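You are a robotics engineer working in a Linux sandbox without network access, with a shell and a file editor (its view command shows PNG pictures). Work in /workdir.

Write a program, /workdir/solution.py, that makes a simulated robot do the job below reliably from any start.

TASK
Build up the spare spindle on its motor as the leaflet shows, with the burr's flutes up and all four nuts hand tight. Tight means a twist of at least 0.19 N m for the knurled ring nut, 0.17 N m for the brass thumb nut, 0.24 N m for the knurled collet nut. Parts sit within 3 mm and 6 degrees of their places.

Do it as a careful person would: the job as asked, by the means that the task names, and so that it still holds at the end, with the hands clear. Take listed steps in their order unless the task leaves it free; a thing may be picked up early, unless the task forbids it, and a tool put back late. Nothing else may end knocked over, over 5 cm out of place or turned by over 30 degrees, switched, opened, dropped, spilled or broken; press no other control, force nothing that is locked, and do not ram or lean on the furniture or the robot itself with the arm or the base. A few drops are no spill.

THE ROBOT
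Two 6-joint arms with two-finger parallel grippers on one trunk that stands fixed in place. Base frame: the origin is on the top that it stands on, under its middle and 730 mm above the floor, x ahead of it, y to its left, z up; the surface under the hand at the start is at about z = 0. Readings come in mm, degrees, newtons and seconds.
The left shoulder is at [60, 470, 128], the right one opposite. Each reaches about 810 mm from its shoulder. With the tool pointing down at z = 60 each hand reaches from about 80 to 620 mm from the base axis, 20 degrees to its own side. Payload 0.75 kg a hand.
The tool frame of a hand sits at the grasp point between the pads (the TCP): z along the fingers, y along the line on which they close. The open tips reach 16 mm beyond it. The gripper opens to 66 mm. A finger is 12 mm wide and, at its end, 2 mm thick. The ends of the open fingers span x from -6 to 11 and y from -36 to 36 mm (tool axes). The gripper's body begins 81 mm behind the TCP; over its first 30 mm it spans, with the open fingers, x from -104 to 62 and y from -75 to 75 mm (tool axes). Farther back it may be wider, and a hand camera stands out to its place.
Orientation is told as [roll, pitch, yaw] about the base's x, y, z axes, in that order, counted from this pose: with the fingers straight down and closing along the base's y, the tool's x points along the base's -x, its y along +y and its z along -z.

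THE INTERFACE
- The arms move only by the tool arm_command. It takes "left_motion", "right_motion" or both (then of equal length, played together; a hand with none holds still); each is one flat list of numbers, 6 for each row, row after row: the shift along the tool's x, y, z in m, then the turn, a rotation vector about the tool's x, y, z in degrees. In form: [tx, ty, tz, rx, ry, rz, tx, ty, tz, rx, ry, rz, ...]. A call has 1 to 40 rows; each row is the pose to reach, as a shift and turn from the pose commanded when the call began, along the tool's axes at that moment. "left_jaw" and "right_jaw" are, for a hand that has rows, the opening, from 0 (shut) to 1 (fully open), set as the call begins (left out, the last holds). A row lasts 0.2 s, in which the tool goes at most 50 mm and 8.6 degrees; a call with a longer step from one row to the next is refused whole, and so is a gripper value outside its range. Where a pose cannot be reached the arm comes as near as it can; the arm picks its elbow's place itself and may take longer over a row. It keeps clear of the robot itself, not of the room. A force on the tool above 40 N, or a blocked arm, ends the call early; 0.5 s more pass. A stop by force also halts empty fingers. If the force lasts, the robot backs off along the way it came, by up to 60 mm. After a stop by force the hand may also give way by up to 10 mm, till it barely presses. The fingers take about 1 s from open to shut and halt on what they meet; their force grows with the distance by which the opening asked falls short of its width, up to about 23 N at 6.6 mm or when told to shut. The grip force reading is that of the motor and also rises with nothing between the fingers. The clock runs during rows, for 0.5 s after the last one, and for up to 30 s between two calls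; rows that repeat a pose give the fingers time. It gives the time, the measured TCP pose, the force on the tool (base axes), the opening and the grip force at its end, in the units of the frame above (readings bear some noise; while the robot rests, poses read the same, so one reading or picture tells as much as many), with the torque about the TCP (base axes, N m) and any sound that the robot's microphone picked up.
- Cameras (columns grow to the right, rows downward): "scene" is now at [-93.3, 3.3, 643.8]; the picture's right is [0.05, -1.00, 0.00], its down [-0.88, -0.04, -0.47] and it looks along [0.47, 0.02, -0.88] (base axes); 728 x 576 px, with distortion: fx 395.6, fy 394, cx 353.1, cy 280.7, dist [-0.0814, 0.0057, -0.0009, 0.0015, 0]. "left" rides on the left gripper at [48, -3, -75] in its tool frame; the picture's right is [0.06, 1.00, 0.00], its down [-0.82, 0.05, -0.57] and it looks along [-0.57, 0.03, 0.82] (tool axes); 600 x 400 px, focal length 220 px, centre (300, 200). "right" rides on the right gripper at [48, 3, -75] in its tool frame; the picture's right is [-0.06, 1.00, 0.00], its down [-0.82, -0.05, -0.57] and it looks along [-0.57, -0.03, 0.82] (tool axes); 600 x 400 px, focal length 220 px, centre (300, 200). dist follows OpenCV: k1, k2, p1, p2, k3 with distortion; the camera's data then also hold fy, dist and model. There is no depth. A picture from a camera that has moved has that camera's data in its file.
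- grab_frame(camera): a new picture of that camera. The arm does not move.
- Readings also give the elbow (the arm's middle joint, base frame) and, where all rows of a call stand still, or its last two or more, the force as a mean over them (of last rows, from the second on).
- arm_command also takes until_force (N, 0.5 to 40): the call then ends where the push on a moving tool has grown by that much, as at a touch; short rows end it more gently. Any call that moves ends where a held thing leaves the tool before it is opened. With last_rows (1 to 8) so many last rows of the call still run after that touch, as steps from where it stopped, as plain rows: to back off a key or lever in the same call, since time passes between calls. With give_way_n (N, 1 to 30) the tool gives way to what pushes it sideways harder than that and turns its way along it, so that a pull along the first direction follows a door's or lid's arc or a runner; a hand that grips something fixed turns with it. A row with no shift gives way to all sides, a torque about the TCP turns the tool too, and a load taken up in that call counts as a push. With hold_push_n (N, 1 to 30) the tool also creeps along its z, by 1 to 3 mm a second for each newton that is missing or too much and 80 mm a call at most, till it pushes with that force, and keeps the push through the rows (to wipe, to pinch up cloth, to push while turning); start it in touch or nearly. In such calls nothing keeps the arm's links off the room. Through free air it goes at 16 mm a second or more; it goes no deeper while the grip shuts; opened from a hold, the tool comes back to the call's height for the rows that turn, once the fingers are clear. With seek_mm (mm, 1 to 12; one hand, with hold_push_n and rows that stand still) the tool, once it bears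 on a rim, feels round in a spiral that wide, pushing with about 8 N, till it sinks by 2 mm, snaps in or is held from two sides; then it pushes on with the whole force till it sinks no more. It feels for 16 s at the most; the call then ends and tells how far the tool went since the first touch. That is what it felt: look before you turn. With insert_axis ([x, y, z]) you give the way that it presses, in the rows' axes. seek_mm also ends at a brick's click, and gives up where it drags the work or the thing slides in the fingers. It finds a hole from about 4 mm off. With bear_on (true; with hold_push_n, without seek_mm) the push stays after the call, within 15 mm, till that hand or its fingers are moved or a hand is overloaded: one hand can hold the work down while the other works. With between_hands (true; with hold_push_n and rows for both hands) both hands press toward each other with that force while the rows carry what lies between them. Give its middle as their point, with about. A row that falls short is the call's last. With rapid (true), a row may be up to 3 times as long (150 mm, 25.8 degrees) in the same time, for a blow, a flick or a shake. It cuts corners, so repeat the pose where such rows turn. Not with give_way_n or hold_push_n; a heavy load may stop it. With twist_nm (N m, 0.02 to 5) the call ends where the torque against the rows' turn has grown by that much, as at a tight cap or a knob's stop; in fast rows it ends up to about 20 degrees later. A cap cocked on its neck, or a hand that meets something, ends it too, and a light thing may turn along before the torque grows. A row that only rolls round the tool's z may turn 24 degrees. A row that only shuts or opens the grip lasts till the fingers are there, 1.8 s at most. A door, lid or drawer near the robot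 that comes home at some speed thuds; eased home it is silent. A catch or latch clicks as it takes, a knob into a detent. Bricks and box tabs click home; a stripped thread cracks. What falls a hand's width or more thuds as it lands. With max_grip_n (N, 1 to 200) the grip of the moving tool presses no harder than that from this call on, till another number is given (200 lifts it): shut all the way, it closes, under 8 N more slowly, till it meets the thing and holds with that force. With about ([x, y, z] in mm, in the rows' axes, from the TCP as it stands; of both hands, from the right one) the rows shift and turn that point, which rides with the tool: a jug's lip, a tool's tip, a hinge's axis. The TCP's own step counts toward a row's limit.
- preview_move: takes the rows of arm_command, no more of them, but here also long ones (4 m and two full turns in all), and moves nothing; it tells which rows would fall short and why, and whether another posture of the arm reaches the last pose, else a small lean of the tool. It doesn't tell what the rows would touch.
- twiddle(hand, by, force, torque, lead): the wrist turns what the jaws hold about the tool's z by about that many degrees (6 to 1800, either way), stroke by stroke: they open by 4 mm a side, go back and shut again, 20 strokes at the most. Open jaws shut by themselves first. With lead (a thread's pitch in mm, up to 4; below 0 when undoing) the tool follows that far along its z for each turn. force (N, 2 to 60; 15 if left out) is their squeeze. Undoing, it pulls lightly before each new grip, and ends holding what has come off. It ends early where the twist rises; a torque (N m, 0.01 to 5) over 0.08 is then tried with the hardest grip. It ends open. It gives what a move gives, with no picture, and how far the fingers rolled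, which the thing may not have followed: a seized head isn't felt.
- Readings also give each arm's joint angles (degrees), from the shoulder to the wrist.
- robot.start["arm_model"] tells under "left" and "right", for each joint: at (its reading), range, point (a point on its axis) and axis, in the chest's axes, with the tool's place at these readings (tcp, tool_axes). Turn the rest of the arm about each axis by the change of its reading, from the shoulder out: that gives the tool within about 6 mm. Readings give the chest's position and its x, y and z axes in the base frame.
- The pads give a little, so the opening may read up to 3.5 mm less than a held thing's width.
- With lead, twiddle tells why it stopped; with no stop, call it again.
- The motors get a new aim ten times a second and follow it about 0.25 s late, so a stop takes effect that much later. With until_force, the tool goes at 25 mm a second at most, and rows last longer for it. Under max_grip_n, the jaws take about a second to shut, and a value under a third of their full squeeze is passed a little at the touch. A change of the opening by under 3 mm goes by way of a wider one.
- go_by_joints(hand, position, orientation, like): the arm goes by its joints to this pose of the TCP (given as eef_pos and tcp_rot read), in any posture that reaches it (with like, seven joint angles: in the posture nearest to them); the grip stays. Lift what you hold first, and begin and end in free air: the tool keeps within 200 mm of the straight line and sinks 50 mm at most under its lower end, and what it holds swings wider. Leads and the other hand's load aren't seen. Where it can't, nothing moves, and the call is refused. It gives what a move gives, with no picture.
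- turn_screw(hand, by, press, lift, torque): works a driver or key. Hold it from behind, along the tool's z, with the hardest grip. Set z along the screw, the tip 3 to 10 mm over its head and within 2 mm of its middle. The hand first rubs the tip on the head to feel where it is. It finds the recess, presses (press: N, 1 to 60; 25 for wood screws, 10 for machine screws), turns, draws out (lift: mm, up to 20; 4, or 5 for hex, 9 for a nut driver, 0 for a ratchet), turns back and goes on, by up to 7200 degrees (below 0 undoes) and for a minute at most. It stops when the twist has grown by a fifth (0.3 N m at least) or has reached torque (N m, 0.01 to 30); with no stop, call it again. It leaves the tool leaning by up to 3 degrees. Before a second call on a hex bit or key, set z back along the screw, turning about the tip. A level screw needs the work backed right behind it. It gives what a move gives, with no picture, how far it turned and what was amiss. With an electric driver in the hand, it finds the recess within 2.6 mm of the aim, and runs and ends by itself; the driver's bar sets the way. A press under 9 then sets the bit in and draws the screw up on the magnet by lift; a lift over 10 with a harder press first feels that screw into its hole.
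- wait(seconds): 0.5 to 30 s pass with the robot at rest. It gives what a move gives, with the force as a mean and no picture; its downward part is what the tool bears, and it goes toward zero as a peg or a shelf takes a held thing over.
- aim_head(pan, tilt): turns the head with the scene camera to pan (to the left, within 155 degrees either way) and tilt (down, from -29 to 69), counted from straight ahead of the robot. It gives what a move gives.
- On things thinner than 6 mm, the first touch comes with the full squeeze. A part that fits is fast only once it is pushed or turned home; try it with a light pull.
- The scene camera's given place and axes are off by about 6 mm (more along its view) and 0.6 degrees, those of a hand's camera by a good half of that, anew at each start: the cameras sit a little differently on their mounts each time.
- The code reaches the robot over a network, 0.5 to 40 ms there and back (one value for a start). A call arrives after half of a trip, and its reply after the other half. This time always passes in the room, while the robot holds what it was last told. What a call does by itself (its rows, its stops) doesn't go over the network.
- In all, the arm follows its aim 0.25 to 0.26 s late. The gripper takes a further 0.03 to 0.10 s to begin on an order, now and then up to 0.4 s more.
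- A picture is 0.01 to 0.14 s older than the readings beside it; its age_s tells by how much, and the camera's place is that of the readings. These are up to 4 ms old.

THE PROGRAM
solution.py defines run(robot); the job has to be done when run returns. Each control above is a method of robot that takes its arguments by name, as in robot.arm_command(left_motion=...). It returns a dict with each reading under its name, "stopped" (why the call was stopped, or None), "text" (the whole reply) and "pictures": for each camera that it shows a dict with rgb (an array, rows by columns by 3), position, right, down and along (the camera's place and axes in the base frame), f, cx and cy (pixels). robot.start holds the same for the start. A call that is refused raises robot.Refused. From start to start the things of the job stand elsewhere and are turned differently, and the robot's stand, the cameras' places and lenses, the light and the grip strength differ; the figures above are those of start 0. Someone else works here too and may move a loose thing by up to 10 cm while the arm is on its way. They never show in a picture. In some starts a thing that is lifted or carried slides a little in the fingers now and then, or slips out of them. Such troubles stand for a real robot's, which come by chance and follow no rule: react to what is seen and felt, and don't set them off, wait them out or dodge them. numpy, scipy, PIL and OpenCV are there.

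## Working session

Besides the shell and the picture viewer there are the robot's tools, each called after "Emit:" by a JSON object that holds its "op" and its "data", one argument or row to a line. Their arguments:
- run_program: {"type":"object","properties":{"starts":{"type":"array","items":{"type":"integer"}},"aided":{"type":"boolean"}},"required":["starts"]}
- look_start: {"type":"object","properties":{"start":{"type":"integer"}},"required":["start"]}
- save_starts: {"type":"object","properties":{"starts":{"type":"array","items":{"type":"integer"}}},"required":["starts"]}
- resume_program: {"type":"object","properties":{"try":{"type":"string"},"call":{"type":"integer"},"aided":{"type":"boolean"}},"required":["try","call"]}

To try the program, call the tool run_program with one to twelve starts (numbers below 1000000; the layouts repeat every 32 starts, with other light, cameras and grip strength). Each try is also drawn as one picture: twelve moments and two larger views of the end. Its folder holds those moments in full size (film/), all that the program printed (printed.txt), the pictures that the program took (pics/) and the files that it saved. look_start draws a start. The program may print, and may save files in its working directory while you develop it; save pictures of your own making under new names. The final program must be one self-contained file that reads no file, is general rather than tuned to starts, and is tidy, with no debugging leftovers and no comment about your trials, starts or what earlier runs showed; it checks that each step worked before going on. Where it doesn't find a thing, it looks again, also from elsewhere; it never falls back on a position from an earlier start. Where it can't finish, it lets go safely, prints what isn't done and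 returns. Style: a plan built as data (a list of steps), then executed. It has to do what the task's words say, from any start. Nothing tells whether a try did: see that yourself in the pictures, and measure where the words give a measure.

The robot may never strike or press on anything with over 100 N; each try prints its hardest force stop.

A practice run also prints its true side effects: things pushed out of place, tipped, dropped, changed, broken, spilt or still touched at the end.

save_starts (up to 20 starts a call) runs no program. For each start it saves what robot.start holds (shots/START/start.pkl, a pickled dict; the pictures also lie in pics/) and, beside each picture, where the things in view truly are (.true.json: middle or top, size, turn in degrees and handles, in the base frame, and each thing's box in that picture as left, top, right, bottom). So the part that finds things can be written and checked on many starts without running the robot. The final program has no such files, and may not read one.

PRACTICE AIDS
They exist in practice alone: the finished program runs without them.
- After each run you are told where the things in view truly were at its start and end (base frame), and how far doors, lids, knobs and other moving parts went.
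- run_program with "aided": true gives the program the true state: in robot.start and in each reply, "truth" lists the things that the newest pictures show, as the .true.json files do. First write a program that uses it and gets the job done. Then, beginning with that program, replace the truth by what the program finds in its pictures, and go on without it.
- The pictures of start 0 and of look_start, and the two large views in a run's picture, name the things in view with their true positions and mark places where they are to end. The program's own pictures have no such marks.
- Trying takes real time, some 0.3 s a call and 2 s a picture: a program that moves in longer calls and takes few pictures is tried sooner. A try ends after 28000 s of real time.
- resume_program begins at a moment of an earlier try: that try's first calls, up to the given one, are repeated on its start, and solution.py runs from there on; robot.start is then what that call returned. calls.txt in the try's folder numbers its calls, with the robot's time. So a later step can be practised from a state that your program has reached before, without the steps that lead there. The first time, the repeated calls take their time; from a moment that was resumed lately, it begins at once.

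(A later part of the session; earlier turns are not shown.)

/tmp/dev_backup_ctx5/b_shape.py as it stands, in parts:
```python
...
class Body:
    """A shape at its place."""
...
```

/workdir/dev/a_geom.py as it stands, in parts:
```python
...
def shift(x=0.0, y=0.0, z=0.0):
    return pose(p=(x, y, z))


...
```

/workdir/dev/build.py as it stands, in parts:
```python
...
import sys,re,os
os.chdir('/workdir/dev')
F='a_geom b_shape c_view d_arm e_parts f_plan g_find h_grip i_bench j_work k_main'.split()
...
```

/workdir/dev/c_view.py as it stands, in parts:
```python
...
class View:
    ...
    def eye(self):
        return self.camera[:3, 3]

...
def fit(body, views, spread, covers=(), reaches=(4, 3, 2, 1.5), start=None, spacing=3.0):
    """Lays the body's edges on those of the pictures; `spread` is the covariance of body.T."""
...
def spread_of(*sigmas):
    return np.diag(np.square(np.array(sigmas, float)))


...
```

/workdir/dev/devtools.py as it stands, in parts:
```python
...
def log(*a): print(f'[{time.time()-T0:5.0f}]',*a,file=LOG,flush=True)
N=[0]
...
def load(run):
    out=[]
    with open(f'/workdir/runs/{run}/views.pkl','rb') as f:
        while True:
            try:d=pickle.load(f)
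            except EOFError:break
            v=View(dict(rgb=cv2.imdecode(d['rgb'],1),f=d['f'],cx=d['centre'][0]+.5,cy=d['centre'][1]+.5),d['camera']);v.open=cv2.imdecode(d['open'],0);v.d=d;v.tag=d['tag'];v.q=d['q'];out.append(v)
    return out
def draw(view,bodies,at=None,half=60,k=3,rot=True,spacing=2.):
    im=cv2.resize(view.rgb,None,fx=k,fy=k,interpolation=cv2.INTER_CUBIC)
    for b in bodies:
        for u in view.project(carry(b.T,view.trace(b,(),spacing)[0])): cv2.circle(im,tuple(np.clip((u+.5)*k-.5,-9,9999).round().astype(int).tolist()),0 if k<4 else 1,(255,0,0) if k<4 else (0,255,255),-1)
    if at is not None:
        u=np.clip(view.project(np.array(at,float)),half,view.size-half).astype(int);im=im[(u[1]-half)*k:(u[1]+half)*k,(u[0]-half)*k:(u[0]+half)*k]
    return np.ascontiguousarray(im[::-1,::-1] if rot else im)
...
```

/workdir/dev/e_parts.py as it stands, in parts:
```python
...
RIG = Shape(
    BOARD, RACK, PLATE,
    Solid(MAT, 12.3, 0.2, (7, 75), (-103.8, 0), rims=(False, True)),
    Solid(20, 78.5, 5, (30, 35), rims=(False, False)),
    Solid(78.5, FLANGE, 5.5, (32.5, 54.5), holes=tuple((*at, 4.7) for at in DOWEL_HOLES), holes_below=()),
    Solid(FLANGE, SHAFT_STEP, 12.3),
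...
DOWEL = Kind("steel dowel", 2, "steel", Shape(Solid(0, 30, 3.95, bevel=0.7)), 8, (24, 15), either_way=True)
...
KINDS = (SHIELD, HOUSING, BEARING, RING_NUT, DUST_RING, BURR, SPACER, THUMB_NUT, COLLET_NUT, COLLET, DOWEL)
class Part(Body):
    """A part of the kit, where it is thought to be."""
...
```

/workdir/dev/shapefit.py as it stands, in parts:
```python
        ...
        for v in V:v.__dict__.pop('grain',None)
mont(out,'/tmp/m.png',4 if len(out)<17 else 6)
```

```bash
cd /workdir/runs; python - <<'EOF'
import json,numpy as np
np.set_printoptions(suppress=True,precision=1,linewidth=200)
C=[json.loads(l) for l in open('016_start42/calls.jsonl')]
for c in C:
    if 212<=c['n']<=236:
        a=c['args'];m=np.array(a.get('left_motion',[0]*6)).reshape(-1,6)*(1e3,1e3,1e3,1,1,1)
        print(c['n'],c['call'],len(m),m[-1],{k:v for k,v in a.items() if 'motion' not in k},c.get('left_eef_pos'),c.get('left_wrist_force'),c.get('stopped') and c['stopped'][:150])
EOF
```

```text
212 arm_command 1 [-0.1 -0.   0.2  0.   0.1  0. ] {} [291.4, 40.6, 187.5] [-0.3, -0.3, 2.5] None
213 arm_command 1 [ 0.8  0.2  1.5  0.   0.1 -0. ] {} [291.5, 40.6, 185.8] [0.2, -1.0, 1.9] None
214 arm_command 1 [ 0.1  0.   0.2 -0.1 -0.1  0. ] {} [291.4, 40.5, 185.2] [0.0, 0.9, 3.2] None
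215 arm_command 1 [0.3 0.1 0.6 0.1 0.  0. ] {} [291.4, 40.4, 185.1] [-1.3, 0.7, 5.2] None
216 arm_command 1 [ 0.8  0.2  1.4 -0.  -0.1 -0. ] {} [291.4, 40.5, 182.3] [0.2, -0.3, 1.7] None
217 arm_command 7 [16.3  2.  28.9 -0.3 -0.1 -0.5] {'until_force': 7} [291.4, 40.9, 167.4] [-0.2, 1.5, -4.9] stopped in row 5 (left hand): the force on the tool changed by as much as was asked; the commanded pose now lies on the row's line, as far along as th
218 arm_command 4 [ 7.   1.2 11.9 -0.1 -0.  -0.3] {'until_force': 7} [292.0, 40.9, 162.2] [0.1, -0.7, 2.0] None
219 arm_command 3 [ 0.1  1.1 -0.1 -0.1 -0.  -0.1] {'until_force': 7} [291.8, 40.9, 161.3] [0.6, 0.7, 2.9] None
220 arm_command 3 [ 0.1  1.3 -0.1 -0.1 -0.  -0.1] {'until_force': 7} [291.8, 40.8, 161.8] [-1.9, 3.1, 3.7] None
221 arm_command 1 [-5.2 -2.1 -8.6  0.1  0.5  0.3] {} [291.5, 40.8, 162.6] [0.2, -1.2, -5.9] None
222 grab_frame 1 [0. 0. 0. 0. 0. 0.] {'camera': 'left'} None None None
223 arm_command 3 [ -8.   -0.5 -18.   -0.1  -3.1  -0.1] {} [291.6, 41.4, 177.7] [2.5, -5.4, -1.1] None
224 arm_command 1 [-4.6 -2.1 -5.3  0.6  1.2  0.1] {} [291.2, 41.0, 185.5] [-1.5, 1.8, -3.4] None
225 arm_command 1 [-5.2 -0.9 -6.6  0.2  0.2  0. ] {} [290.9, 40.4, 195.0] [-1.0, 2.9, -2.6] None
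226 arm_command 1 [-5.9 -0.6 -8.   0.2  0.3  0.1] {} [291.7, 39.3, 204.5] [-1.9, 3.1, -2.8] None
227 arm_command 1 [-5.8 -0.6 -7.6 -0.   0.  -0.1] {} [291.5, 39.4, 213.5] [-2.3, 5.3, -5.1] None
228 arm_command 4 [ 2.1 -0.9  1.6 -0.8 -2.9  0.4] {'until_force': 7} [291.9, 39.6, 215.2] [0.9, -0.6, 3.5] None
229 arm_command 1 [-2.5  1.  -1.1  0.2  1.1 -0.4] {} [291.4, 39.7, 219.3] [-3.8, 4.5, -3.6] None
230 grab_frame 1 [0. 0. 0. 0. 0. 0.] {'camera': 'left'} None None None
231 arm_command 2 [-14.5  -1.3 -24.4  -0.   -1.8   0.4] {} [292.1, 39.7, 234.0] [-1.1, 2.3, -6.2] None
232 arm_command 1 [-1.6 -1.6 -1.2  0.4  1.   0. ] {} [292.3, 38.9, 244.2] [-1.2, 1.2, -3.6] None
233 arm_command 1 [-5.8 -1.2 -8.1  0.2 -0.1 -0. ] {} [292.5, 37.8, 256.4] [-3.0, 3.2, -4.1] None
234 arm_command 1 [-6.4 -1.  -9.7  0.   0.   0.1] {} [292.3, 37.6, 270.0] [-3.3, 3.6, -5.1] None
235 arm_command 1 [ -7.2  -1.5 -11.3   0.1  -0.1   0.1] {} [292.2, 38.1, 285.4] [-2.7, 4.7, -5.6] None
236 arm_command 8 [10.1  0.1 11.8 -0.2 -0.6  0.2] {'until_force': 7} [292.7, 36.3, 289.2] [1.1, -1.3, -1.1] stopped in row 4 (left hand): the force on the tool changed by as much as was asked; the commanded pose now lies on the row's line, as far along as th
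```

```bash
cd /tmp; cat > /tmp/show.py <<'EOF'
import sys;sys.path.insert(0,'/workdir/dev')
from devtools import *
K={k.name:k for k in KINDS}
def crops(run,sel,half=60,k=3):
    V=load(run);out=[]
    for i,v in enumerate(V):
        if 'bodies' in v.d and sel(i,v):
            n,T=v.d['bodies'][0];b=Part(K[n],T);im=draw(v,[b],b.middle,half,k);cv2.putText(im,f'{i} {v.tag}',(2,12),0,.45,(255,255,0));out.append(im)
    return out
def grid(ims,cols):
    ims=ims+[ims[0]*0]*(-len(ims)%cols);cv2.imwrite('/tmp/m.png',np.vstack([np.hstack(ims[i:i+cols]) for i in range(0,len(ims),cols)])[:,:,::-1])
EOF
python - <<'EOF'
import sys;sys.path.insert(0,'/tmp')
from show import *
a=crops('016_start18',lambda i,v:v.tag=='hand' and 'dowel' in v.d['bodies'][0][0],50,3)[:4]+crops('016_start1',lambda i,v:v.tag=='hand' and 'spring' in v.d['bodies'][0][0],50,3)[:4]
grid(a,4)
EOF
```

```text
(no output)
```

View /tmp/m.png

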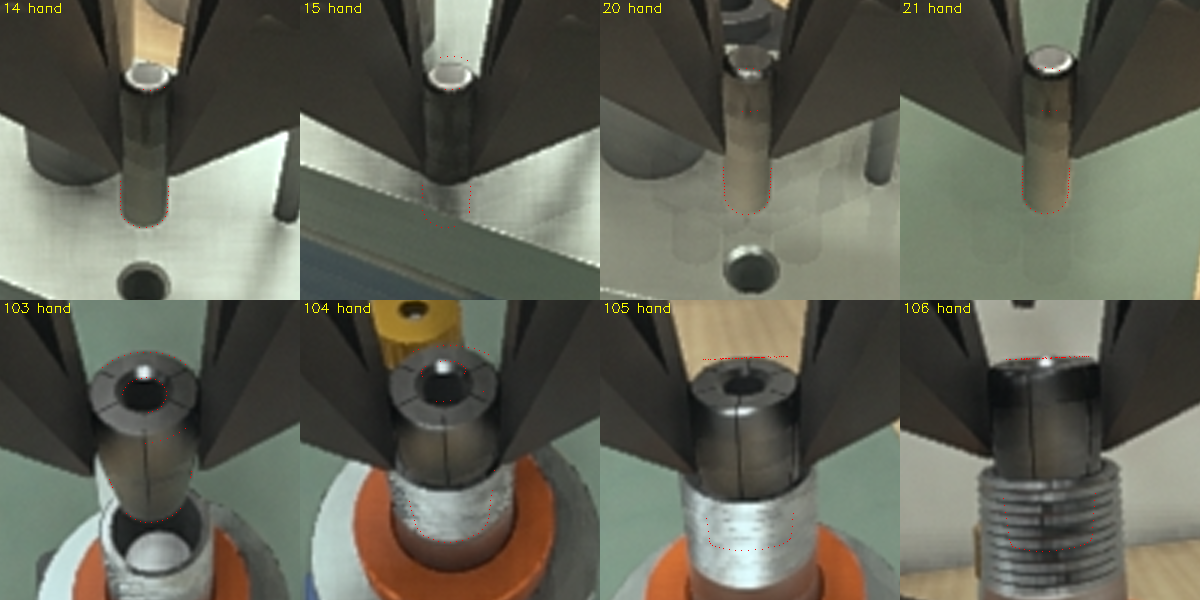

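```bash
cd /tmp; sed -n '/== steel dowel (119/,/== end/p' /workdir/runs/016_start18/log.txt | grep -v down | cut -c1-170; python - <<'EOF'
import sys;sys.path.insert(0,'/tmp')
from show import *
V=load('016_start18');ims=[]
for i in (19,20):
    v=V[i];T=v.d['bodies'][0][1];print(v.tag,v.eye,T[:3,3])
v=V[20];T=v.d['bodies'][0][1]
for T in (T,shift(-28,-27,108.6),shift(-27,-27,112)):
    b=Part(DOWEL,T);f=fit(b,[v],spread_of(.5,.5,.5,1,1,1),[Body(RIG,np.eye(4))],spacing=2);print(f.share,f.count,f.T[:3,3]);ims.append(draw(v,[b],(-27,-27,127),40,5))
grid(ims,3)
EOF
```

```text
[  229] == steel dowel (119.3, 60)
[  238]   inspect steel dowel [ -87.98 -174.65   26.95] 0 True 0.83 30 TRUE [ -88. -174.   27.] tilt 0 yaw -169.0
[  240]   grip steel dowel left 1.2 lean 20 [10.21 -0.   32.75] to (-28, -28) [-83.  46.  56.   4.  57.  -9.] [-81.  28.  74.  21.  77. -95.]
[  251]   close 0.93 [ 0.19  0.33 -0.03  0.02 -0.01 -0.  ] 0.78 TRUE [ -88. -174.   27.] tilt 0 yaw -169.0
[  255]   at [-0.91 -0.26  0.07 -0.2  -0.18  0.2 ] [1.0, -8.9, -1.0]
[  256]   shut 6.7
[  266]    narrow [-0.09 -0.08  0.02  0.14 -0.44 -0.14] 0.42 wide [  0.29  -0.05   0.72   0.14 -11.12  -0.12] 0.84 0.82
[  266]    held foot [-23.35 -26.1  108.32] mid [-26.26 -26.68 123.03] 11.4 TRUE [-27. -27. 127.] tilt 1 yaw -85.0
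[  266]   TROUBLE the steel dowel has slid in the fingers (151.6, 74)
[  278]    narrow [-0.04  0.12  0.02 -0.34 -0.15  0.17] 0.91 wide [-0.28  0.14  1.69 -0.4  -1.01  0.19] 0.93 0.86
[  278]    held foot [-84.59 154.93  31.29] mid [-84.82 154.97  46.28] 0.9 TRUE [-85. 155.  50.] tilt 11 yaw -169.0
[  291]   inspect steel dowel [-74.13 148.06  15.73] 90 True 0.58 12 TRUE [-74. 147.  16.] tilt 90 yaw -133.0
[  297]   inspect steel dowel [-74.04 147.88  15.62] 90 True 0.57 26 TRUE [-74. 147.  16.] tilt 90 yaw -133.0
[  305]   inspect steel dowel [-73.82 147.65  15.61] 90 True 0.55 34 TRUE [-74. 147.  16.] tilt 90 yaw -133.0
[  325]   grip steel dowel left 11.2 lean 50 [20.39 -0.   34.63] to (-28, -28) [-94.  -6. 153.  82.  29.  58.] [-90.  14. 108.  63.  47. -99.]
[  341]   close 0.91 [ 0.03 -0.63 -0.48 -0.15 -0.06  0.  ] 0.53 TRUE [-74. 147.  16.] tilt 90 yaw -133.0
[  347]   at [-1.11 -2.77  1.44  0.48 -0.18  0.52] [-0.1, 3.9, 0.3]
[  348]   shut 6.8
[  363]    narrow [-0.21 -0.08 -0.15  0.04 -0.42 -0.02] 0.96 wide [-0.02 -0.09 -0.25  0.03 -1.28 -0.01] 0.96 0.93
[  363]    held foot [-27.38 -26.86 110.9 ] mid [-27.56 -26.82 125.9 ] 0.7 TRUE [-28. -27. 126.] tilt 180 yaw 113.0
[  385]    narrow [ 0.02  0.02  0.03 -0.03  0.03  0.04] 0.82 wide [ 0.    0.02  0.08 -0.03  0.    0.04] 0.82 0.89
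[  385]    held foot [-27.29 -28.11  81.83] mid [-27.48 -28.16  96.83] 0.7 TRUE [-28. -28.  97.] tilt 179 yaw 113.0
[  392]   sits 0.97 0.97 [-28.03 -27.95  81.53] mid [-28.   -27.87  96.53] 0.3 TRUE [-28. -28.  97.] tilt 180 yaw 113.0 (240.2, 121)
[  392] == end shield (240.2, 121)
close [-111.82  -86.01  149.38] [ -87.78 -174.3    11.92]
hand [-100.55  -42.27  199.15] [-23.35 -26.1  108.32]
0.895114541053772 40 [-23.37 -26.12 108.29]
0.39163705706596375 44 [-27.96 -27.02 108.57]
0.8033374547958374 34 [-26.92 -26.83 112.08]
```

View /tmp/m.png

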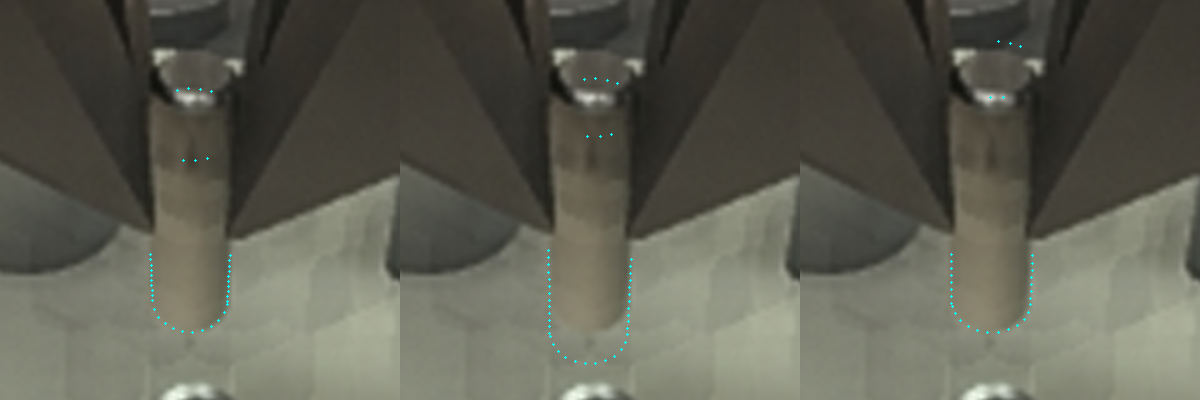

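```bash
cd /workdir/runs; python - <<'EOF'
import json,numpy as np
np.set_printoptions(suppress=True,precision=1,linewidth=200)
for s in (18,0):
  C=[json.loads(l) for l in open(f'016_start{s}/calls.jsonl')]
  for i,c in enumerate(C):
    a=c['args']
    for h in('left','right'):
        if a.get(h+'_jaw')==0 and len(a[h+'_motion'])==12:
            print(s,c['n'],h,[ (np.array(C[j][h+'_eef_pos'])-c[h+'_eef_pos']).round(1).tolist() for j in (i-2,i-1,i+1) if h+'_eef_pos' in C[j]],c[h+'_finger_gap'],c[h+'_wrist_force'],C[i+1][h+'_finger_gap'])
EOF
```

```text
18 37 left [[-1.0, -1.7, 0.2], [-0.8, -0.7, -0.2], [-1.0, 0.1, 25.4]] 6.6 [-1.3, 1.8, 0.2] 6.6
18 71 left [[1.4, 0.2, 2.6], [0.7, -0.5, 2.0], [-0.2, 1.3, 17.2]] 6.7 [1.0, -8.0, -0.1] 6.7
18 98 left [[-0.7, 0.6, 1.4], [0.1, 1.3, -0.3], [1.7, 0.1, 26.3]] 6.8 [-0.5, 2.0, 1.0] 6.8
18 131 right [[-4.2, -5.0, 8.0], [-0.9, -1.1, -0.1], [-1.2, -1.9, 11.6]] 46.4 [-3.2, -3.5, 0.2] 46.4
18 250 right [[-1.2, 1.1, 0.8], [-0.5, 0.0, -0.5], [-0.6, -2.1, 12.5]] 45.9 [-0.1, 4.3, -0.7] 45.9
18 298 left [[1.6, -0.6, 2.7], [0.4, 0.1, 1.0], [-0.8, 0.4, 23.4]] 32.9 [-1.7, 2.5, 3.5] 32.9
18 340 left [[0.5, 0.2, 1.5], [0.2, -0.1, 1.1], [-2.3, 1.6, 18.8]] 45.4 [2.8, -2.1, 4.3] 45.4
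18 371 left [[0.6, -0.6, 1.5], [0.5, -0.4, 1.3], [-1.0, 1.2, 24.1]] 38.5 [-0.5, 2.9, 2.2] 38.5
18 450 left [[-0.3, -1.4, 0.0], [-0.1, -0.9, 0.1], [-3.6, 1.3, 20.1]] 57.2 [1.5, -0.2, 0.4] 57.2
18 487 left [[-0.3, -0.2, 8.9], [0.0, 0.2, 1.1], [-0.4, 1.6, 24.7]] 20.4 [0.5, -1.5, 7.3] 20.4
18 603 right [[0.2, -0.1, 0.2], [0.1, -0.1, 0.0], [-0.7, -2.0, 20.6]] 20.7 [-0.3, -0.7, 2.1] 20.7
18 772 right [[-0.8, 1.5, -1.0], [-0.6, 0.7, -0.7], [0.0, -1.8, 26.0]] 36.3 [3.8, 2.6, -0.5] 36.3
18 800 right [[-1.4, 0.0, -0.5], [-0.3, 0.3, -0.3], [-1.2, -0.2, 24.4]] 15.2 [0.0, -0.1, -1.0] 15.2
18 828 right [[-1.7, -1.2, -4.0], [-0.2, -0.3, -1.2], [-0.6, -0.9, 24.4]] 7.0 [3.0, 2.1, 0.7] 7.0
18 854 right [[-4.0, -0.6, 9.2], [-0.4, -0.1, 0.5], [-1.3, -1.4, 24.0]] 31.1 [-0.9, 0.6, 9.4] 31.1
0 36 left [[-0.5, 0.5, 0.4], [-0.4, 0.2, 0.2], [0.0, -0.2, 23.4]] 6.8 [-3.8, 3.6, 0.4] 6.8
0 69 right [[2.7, -1.7, -1.5], [0.8, -0.7, -0.8], [-0.5, -1.3, 26.8]] 6.8 [2.2, 2.0, 0.1] 6.8
0 98 left [[0.5, 4.3, 8.8], [-0.5, 0.5, 0.2], [-0.8, 1.0, 22.7]] 46.1 [-2.0, 2.2, 4.4] 46.1
0 169 left [[0.1, -7.5, 7.9], [0.0, -0.9, 1.0], [-0.1, -0.3, 27.0]] 45.9 [1.1, -0.2, 1.4] 45.9
0 208 left [[-0.1, -1.9, 0.3], [0.1, -0.4, 0.0], [-1.1, 0.8, 22.7]] 32.7 [1.6, -0.2, 0.4] 32.7
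0 253 left [[1.8, 0.2, 1.0], [1.2, 0.2, 0.3], [-1.9, 1.2, 25.8]] 46.1 [1.4, -0.4, 0.7] 46.1
0 306 right [[-0.8, -1.7, -1.7], [-0.7, -1.6, -1.7], [0.7, -2.5, 24.7]] 38.6 [1.4, 3.3, -0.2] 38.6
0 389 left [[-0.9, 1.7, 1.5], [-0.2, 0.1, 0.3], [-0.8, 1.5, 24.4]] 57.3 [-0.7, 2.7, 3.9] 57.3
0 451 left [[0.0, -0.4, 10.8], [0.1, -0.3, 1.5], [-0.1, 2.3, 18.1]] 20.5 [-0.6, 4.1, 3.4] 20.5
0 579 right [[1.1, 0.3, 2.5], [0.2, 0.1, 0.3], [0.1, 0.0, 26.8]] 20.5 [-0.5, 0.3, 1.3] 20.5
0 757 left [[2.7, 2.5, 10.3], [0.8, 0.7, 1.1], [-2.0, 1.0, 21.5]] 36.7 [1.4, 0.0, 4.9] 36.7
0 824 left [[-1.9, -2.1, -2.3], [-0.8, -0.7, -2.4], [-1.8, 1.7, 20.9]] 37.0 [-5.6, 5.3, -1.8] 37.0
0 882 left [[1.3, 0.6, -1.9], [-0.3, -0.1, -0.5], [0.2, -0.7, 1.5]] 0.0 [0.6, 0.4, -2.8] 52.4
```

```bash
cd /workdir/runs; python - <<'EOF'
import re,numpy as np
np.set_printoptions(suppress=True,precision=1,linewidth=200)
for s in (0,1,18,27,42):
    first=False
    for l in open(f'016_start{s}/log.txt'):
        if ' grip ' in l:g=l[8:].split(' lean')[0].strip()+' '+' '.join(l.split('[')[-2].split()[:4]);first=True
        if ' narrow' in l:n=l
        if 'held foot' in l and first and 'TRUE' in l:
            first=False;A=[np.array(x.split(),float) for x in re.findall(r'\[([^\]]*)\]',l)[1:]];N=[np.array(x.split(),float) for x in re.findall(r'\[([^\]]*)\]',n)[1:]];sh=re.findall(r'\] ([01]\.\d+)',n)
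            print(s,g[5:].ljust(48),'err',A[1]-A[2],'nar',N[0][[0,2,4]],'wide',N[1][[0,2,4]],sh)
EOF
```

```text
0 steel dowel left 1.6 -42. 24. 98. -0.            err [-1.3 -0.9 -1.3] nar [-0.2 -0.2 -0.8] wide [-0.2 -0.4 -0.8] ['1.0', '1.0']
0 steel dowel right 2.0 63. -10. 142. -26.         err [ 0.2 -0.  -0.2] nar [ 0.1  0.1 -0.5] wide [ 0.   0.2 -0.5] ['0.88', '0.88']
0 end shield left 7.4 -32. 9. 123. -40.            err [-0.6  0.2  0.4] nar [-0.1 -0.3  0.2] wide [-0.1 -0.3  0.2] ['0.76', '0.76']
0 ball bearing left 5.6 -31. -0. 142. 31.          err [ 0.1 -0.3  0.3] nar [-0.2 -1.  -0.1] wide [-0.1 -1.1  0. ] ['0.78', '0.78']
0 brass spacer left 2.5 -33. 18. 109. 2.           err [ 0.4 -0.8 -0.8] nar [-0.3  0.2 -0.5] wide [-0.3  0.2 -0.5] ['0.87', '0.87']
0 ball bearing left 1.0 -27. 4. 127. -0.           err [ 0.1 -0.5 -0.3] nar [-0.4 -0.6 -0.5] wide [-0.4 -0.6 -0.4] ['0.84', '0.84']
0 knurled ring nut right 3.4 56. -19. 151. 3.      err [-0.3  1.  -1.3] nar [0.8 0.7 2.6] wide [ 1.5  2.9 -0.1] ['0.38', '0.58']
0 nose housing left 0.9 -64. -14. 135. 2.          err [ 0.2 -0.3  0.3] nar [ 0.2 -1.   0. ] wide [ 0.  -1.   0.1] ['0.66', '0.64']
0 brass thumb nut left 2.8 -78. 46. 57. 1.         err [ 0.9 -1.1 -2.2] nar [-0.3 -0.4 -0.3] wide [-1.7  1.2 -0.1] ['0.64', '0.8']
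0 brass thumb nut right 0.3 32. -8. 144. 1.        err [-0.6  0.5  0.1] nar [-0.4 -0.2  2.5] wide [-0.8  0.2  1.8] ['0.69', '0.64']
0 dust ring left 2.0 -53. 37. 74. -10.             err [ 0.6 -0.7 -1.2] nar [ 0.1 -0.5 -1.2] wide [ 0.2 -0.1 -2.7] ['0.83', '0.81']
0 dust ring left 1.3 -47. 47. 57. 1.               err [ 0.1 -0.6 -0.2] nar [-0.4  0.3 -0.6] wide [-0.8 -0.3  1.9] ['0.75', '0.77']
1 steel dowel left 3.3 -81. 38. 69. -3.            err [-0.1  0.2  0.4] nar [-0.2  0.1 -2. ] wide [-1.   1.6 -1.3] ['1.0', '1.0']
1 steel dowel right 1.7 48. 11. 119. -3.           err [-0.3  0.2 -0.8] nar [-0.1  0.  -0.3] wide [-1.5 -0.7 -3.8] ['0.41', '0.93']
1 end shield left 7.9 -1. 11. 122. -38.            err [0.  0.3 0.3] nar [ 0.3 -0.6  0.3] wide [ 0.3 -0.6  0.3] ['0.72', '0.72']
1 ball bearing left 5.5 -38. 4. 137. 25.           err [-0.6  0.7  0.4] nar [-0.  -0.4  0.6] wide [-0.  -0.4  0.6] ['0.7', '0.7']
1 brass spacer left 2.5 -46. 3. 127. -1.           err [ 0.6 -0.3 -0.7] nar [-0.   0.2 -0.3] wide [-0.   0.2 -0.3] ['0.75', '0.75']
1 ball bearing left 1.3 -98. -8. 144. -1.          err [-0.5 -0.1 -0. ] nar [ 0.8 -0.3 -1.3] wide [ 0.8 -0.3 -1.3] ['0.8', '0.8']
1 knurled ring nut right 1.7 60. -5. 138. 13.      err [ 0.1  0.5 -0.7] nar [ 0.2 -0.  -0.8] wide [ 0.2 -0.  -0.8] ['0.64', '0.64']
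1 nose housing left 0.8 -67. -7. 128. 1.           err [ 0.  -0.4  0.8] nar [ 0.2 -0.5 -0.2] wide [ 0.2 -0.5 -0.2] ['0.7', '0.7']
1 brass thumb nut right 7.0 35. -5. 138. 6.        err [ 0.2  1.2 -1. ] nar [-0.2 -0.2 -1.1] wide [-0.2 -0.2 -1.1] ['0.67', '0.67']
1 brass thumb nut left 1.7 -85. 53. 43. -1.        err [ 1.   0.  -1.6] nar [ 0.2  0.2 -0.1] wide [-0.2  1.6  1. ] ['0.67', '0.72']
1 brass thumb nut right 0.9 40. -9. 145. -1.       err [ 0.5  1.7 -1.5] nar [-0.5 -0.3 -0.3] wide [-0.9  1.1  0.5] ['0.7', '0.83']
1 dust ring right 1.9 60. 0. 131. -12.             err [0.5 0.2 0.2] nar [ 0.9  0.7 -1.6] wide [ 1.   0.6 -1.7] ['0.63', '0.62']
1 spring collet right 3.2 82. -23. 150. -8.        err [-0.1  0.4 -0.3] nar [-0.1 -0.1 -2.6] wide [-0.2  0.  -2.5] ['0.86', '0.85']
1 gold trimming burr right 0.3 43. -12. 137. 1.    err [-0.5  0.7 -0.7] nar [-0.3 -0.3 -0.8] wide [-0.2 -0.7 -0.9] ['0.9', '0.86']
1 knurled collet nut left 0.8 -85. 46. 61. -5.     err [-0.2 -0.4 -0.6] nar [-0.4  0.4  0.8] wide [-0.5  0.5  0.8] ['0.89', '0.91']
18 steel dowel left 2.4 -72. 2. 129. -18.           err [-0. -0.  1.] nar [0.1 0.1 0.6] wide [-1.6 -0.7 -0.3] ['0.51', '0.97']
18 steel dowel left 1.2 -83. 46. 56. 4.             err [ 0.7  0.3 -4. ] nar [-0.1  0.  -0.4] wide [  0.3   0.7 -11.1] ['0.42', '0.84']
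18 steel dowel left 11.2 -94. -6. 153. 82.          err [ 0.4  0.2 -0.1] nar [-0.2 -0.1 -0.4] wide [-0.  -0.2 -1.3] ['0.96', '0.96']
18 end shield right 6.0 61. 45. 60. -12.            err [-0.1  0.   0.3] nar [0.7 0.1 0.2] wide [ 1.2 -0.5  0.1] ['0.67', '0.73']
18 ball bearing right 5.0 90. 56. 48. 14.           err [-0.3 -0.1  0.2] nar [-0.9  0.7 -0.8] wide [-1.1  1.  -0.8] ['0.76', '0.77']
18 brass spacer left 2.5 -33. 15. 114. 2.           err [ 0.4 -0.6 -1.1] nar [-0.1 -0.1  2.6] wide [-1.7 -0.5 -1.2] ['0.41', '0.86']
18 ball bearing left 0.9 -33. 32. 85. 1.            err [-0.2  0.5  0.1] nar [-1.2  0.3  2.9] wide [-1.4 -1.4 -0.2] ['0.43', '0.83']
18 knurled ring nut left 1.1 -47. 8. 121. 2.        err [ 0.2 -0.9 -1.2] nar [-0.8 -0.9 -1.5] wide [-1.1 -0.5 -2.6] ['0.73', '0.73']
18 nose housing left 0.7 -29. -23. 142. -4.         err [ 0.4 -0.1 -0.5] nar [-0.4 -0.1 -0.3] wide [-0.4 -0.1 -0.3] ['0.75', '0.75']
18 brass thumb nut left 0.1 -87. 9. 123. 1.         err [ 0.9 -1.  -1.7] nar [-0.1  0.2  0.8] wide [-0.1  0.2  0.8] ['0.84', '0.84']
18 brass thumb nut right 0.3 49. 27. 90. -2.        err [ 0.2 -0.  -0.1] nar [-0.4 -0.8 -1.2] wide [-0.9 -0.2  2.4] ['0.61', '0.74']
18 dust ring right 2.7 39. -4. 142. -32.            err [0.2 0.4 0.6] nar [ 0.1 -0.1  0.5] wide [ 1.  -0.9 -1.4] ['0.56', '0.75']
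18 spring collet right 2.7 20. 7. 125. 21.          err [ 0.3  0.5 -0.9] nar [-0.2 -0.5 -0.8] wide [ 0.  -0.9 -1.1] ['0.79', '0.81']
18 gold trimming burr right 1.2 40. -5. 130. -7.    err [ 0.5 -0.5 -0.2] nar [0.3 0.3 0.7] wide [0.1 1.4 0.6] ['0.6', '0.58']
18 knurled collet nut right 1.7 58. 2. 131. -26.    err [ 0.4  0.7 -0.3] nar [-0.3  0.4 -0.3] wide [-0.7  1.   0.9] ['0.85', '0.78']
27 steel dowel left 3.2 -80. 46. 54. -1.            err [-0.2 -0.2 -1.9] nar [-0.5 -0.2 -3.8] wide [-1.5 -0.1 -1.3] ['0.9', '1.0']
27 steel dowel right 3.3 40. -13. 143. 0.           err [ 1.2  0.6 -1.8] nar [ 0.   0.  -0.1] wide [-2.   0.1 -1.5] ['0.25', '0.85']
27 end shield left 12.4 -24. -28. 161. -33.         err [-0.  -0.1  0.8] nar [ 0.  -0.1  0.1] wide [ 0.  -0.1  0.1] ['0.69', '0.69']
27 ball bearing left 3.3 -20. 22. 108. -39.         err [0.1 0.7 0.3] nar [ 0.8 -0.5  0.7] wide [ 0.9 -0.6  0.7] ['0.69', '0.69']
27 brass spacer left 17.9 -119. 17. 131. 14.        err [-0.3  0.9 -0.4] nar [0.3 0.7 0.8] wide [0.2 0.8 0.8] ['0.81', '0.8']
27 brass spacer left 3.0 -42. -6. 139. 1.           err [-0.3  0.1 -0.2] nar [ 0.3  0.4 -2.2] wide [ 0.3  0.4 -2.2] ['0.74', '0.74']
27 ball bearing left 0.9 -52. 38. 73. 1.            err [-0.7 -0.2  0.2] nar [-0.3 -1.4 -1.2] wide [-0.4 -1.2 -1.5] ['0.78', '0.76']
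27 knurled ring nut right 1.5 54. 18. 107. -10.     err [-0.5  0.7 -0.3] nar [-0.2 -0.7 -1.3] wide [-0.6 -0.4 -0.3] ['0.66', '0.65']
27 nose housing left 1.0 -90. -15. 135. 13.         err [-0.2  0.7 -0.4] nar [-0.2  0.1  0.1] wide [-0.2  0.1  0.1] ['0.55', '0.55']
27 brass thumb nut right 7.5 55. 18. 112. 39.       err [-0.6  1.7 -0.9] nar [-0.   0.7  1.5] wide [ 0.   1.1 -0.9] ['0.79', '0.74']
42 steel dowel left 2.3 -70. 51. 48. -6.            err [ 0.5 -0.2  0.6] nar [-0.5 -0.3 -1.2] wide [-0.1 -0.1 -3.9] ['0.87', '0.93']
42 steel dowel right 1.6 55. -3. 134. 19.           err [1.1 0.1 0. ] nar [-0.   0.  -0.2] wide [-1.9 -0.8 -0.7] ['0.36', '0.95']
42 end shield left 7.8 -57. 5. 125. -30.            err [0.1 0.5 1.4] nar [-0.2 -0.   0.2] wide [-0.2 -0.   0.2] ['0.45', '0.45']
42 ball bearing left 3.5 -42. 9. 125. 40.           err [-0.6  0.4  0.2] nar [-0.4  0.1 -0.5] wide [-0.4  0.1 -0.5] ['0.74', '0.74']
42 ball bearing left 3.0 -35. 30. 93. 26.           err [-0.2  0.3  0.4] nar [-0.6 -0.2  0.7] wide [-0.6 -0.2  0.7] ['0.7', '0.69']
42 brass spacer left 2.8 -45. 15. 112. -13.         err [-0.2 -0.5  0.4] nar [ 0.3 -0.5  0.6] wide [ 0.3 -0.5  0.6] ['0.63', '0.63']
42 ball bearing left 1.7 -84. 53. 46. -5.           err [-0.1 -0.2  0.7] nar [0.8 0.  0. ] wide [ 0.9 -0.1  0.1] ['0.72', '0.73']
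42 knurled ring nut left 1.2 -45. 2. 130. -4.       err [-0.3 -0.5 -0.4] nar [-0.   0.5 -0.7] wide [-0.   0.5 -0.7] ['0.77', '0.77']
42 nose housing left 2.5 -7. -25. 146. -14.         err [-0.4 -0.5 -0.4] nar [ 0.1 -0.2  0.1] wide [ 0.1 -0.2  0.1] ['0.67', '0.67']
42 brass thumb nut right 5.4 55. 22. 100. -0.       err [ 0.9  2.7 -3.7] nar [0.1 0.6 2.4] wide [-1.7  3.4  0.8] ['0.6', '0.86']
42 brass thumb nut left 0.2 -81. 16. 110. -4.       err [ 0.7 -0.9 -2.4] nar [ 0.5  0.7 -0.7] wide [-0.1  2.2  0.3] ['0.61', '0.89']
42 brass thumb nut right 0.3 27. 3. 130. -2.        err [ 0.3  0.7 -2.4] nar [-0.3 -0.6 -0.7] wide [-1.8  1.2  1.4] ['0.72', '0.77']
42 dust ring right 2.3 85. 7. 129. 25.              err [-0.4 -0.1  1. ] nar [ 0.2  0.8 -0.7] wide [-0.1 -0.  -2.9] ['0.63', '0.64']
42 spring collet right 2.5 18. 12. 118. 15.         err [-0.2 -0.1 -0.3] nar [0.2 0.1 0.4] wide [0.1 0.2 0.5] ['0.76', '0.79']
42 gold trimming burr right 1.8 43. 2. 125. -37.    err [ 0.   1.6 -0.5] nar [-0.3  0.  -2.5] wide [-0.2  0.7 -3. ] ['0.71', '0.69']
42 knurled collet nut left 0.4 -47. 49. 53. -2.     err [ 0.6 -0.8 -0.6] nar [-0.5  0.6  1.1] wide [-0.7  1.   0.9] ['0.78', '0.86']
```

```bash
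cd /workdir && ls dev && wc -l dev/*.py
```

```text
__pycache__
a_geom.py
b_shape.py
build.py
c_view.py
d_arm.py
data.py
devtools.py
e_parts.py
edit.py
exp_seq.py
f_plan.py
findtest.py
fittest.py
g_find.py
h_grip.py
i_bench.py
j_work.py
k_main.py
kin0.py
layouts
old
plantest.py
poses.pkl
replay.py
resid.py
runner.txt
shapefit.py
truth.py
why.py
   101 dev/a_geom.py
   206 dev/b_shape.py
    17 dev/build.py
   177 dev/c_view.py
   343 dev/d_arm.py
    10 dev/data.py
    84 dev/devtools.py
   110 dev/e_parts.py
    14 dev/edit.py
    70 dev/exp_seq.py
   124 dev/f_plan.py
    20 dev/findtest.py
    15 dev/fittest.py
   227 dev/g_find.py
   216 dev/h_grip.py
   175 dev/i_bench.py
   336 dev/j_work.py
    41 dev/k_main.py
    77 dev/kin0.py
    41 dev/plantest.py
    17 dev/replay.py
    22 dev/resid.py
    51 dev/shapefit.py
     8 dev/truth.py
    21 dev/why.py
  2523 total
```

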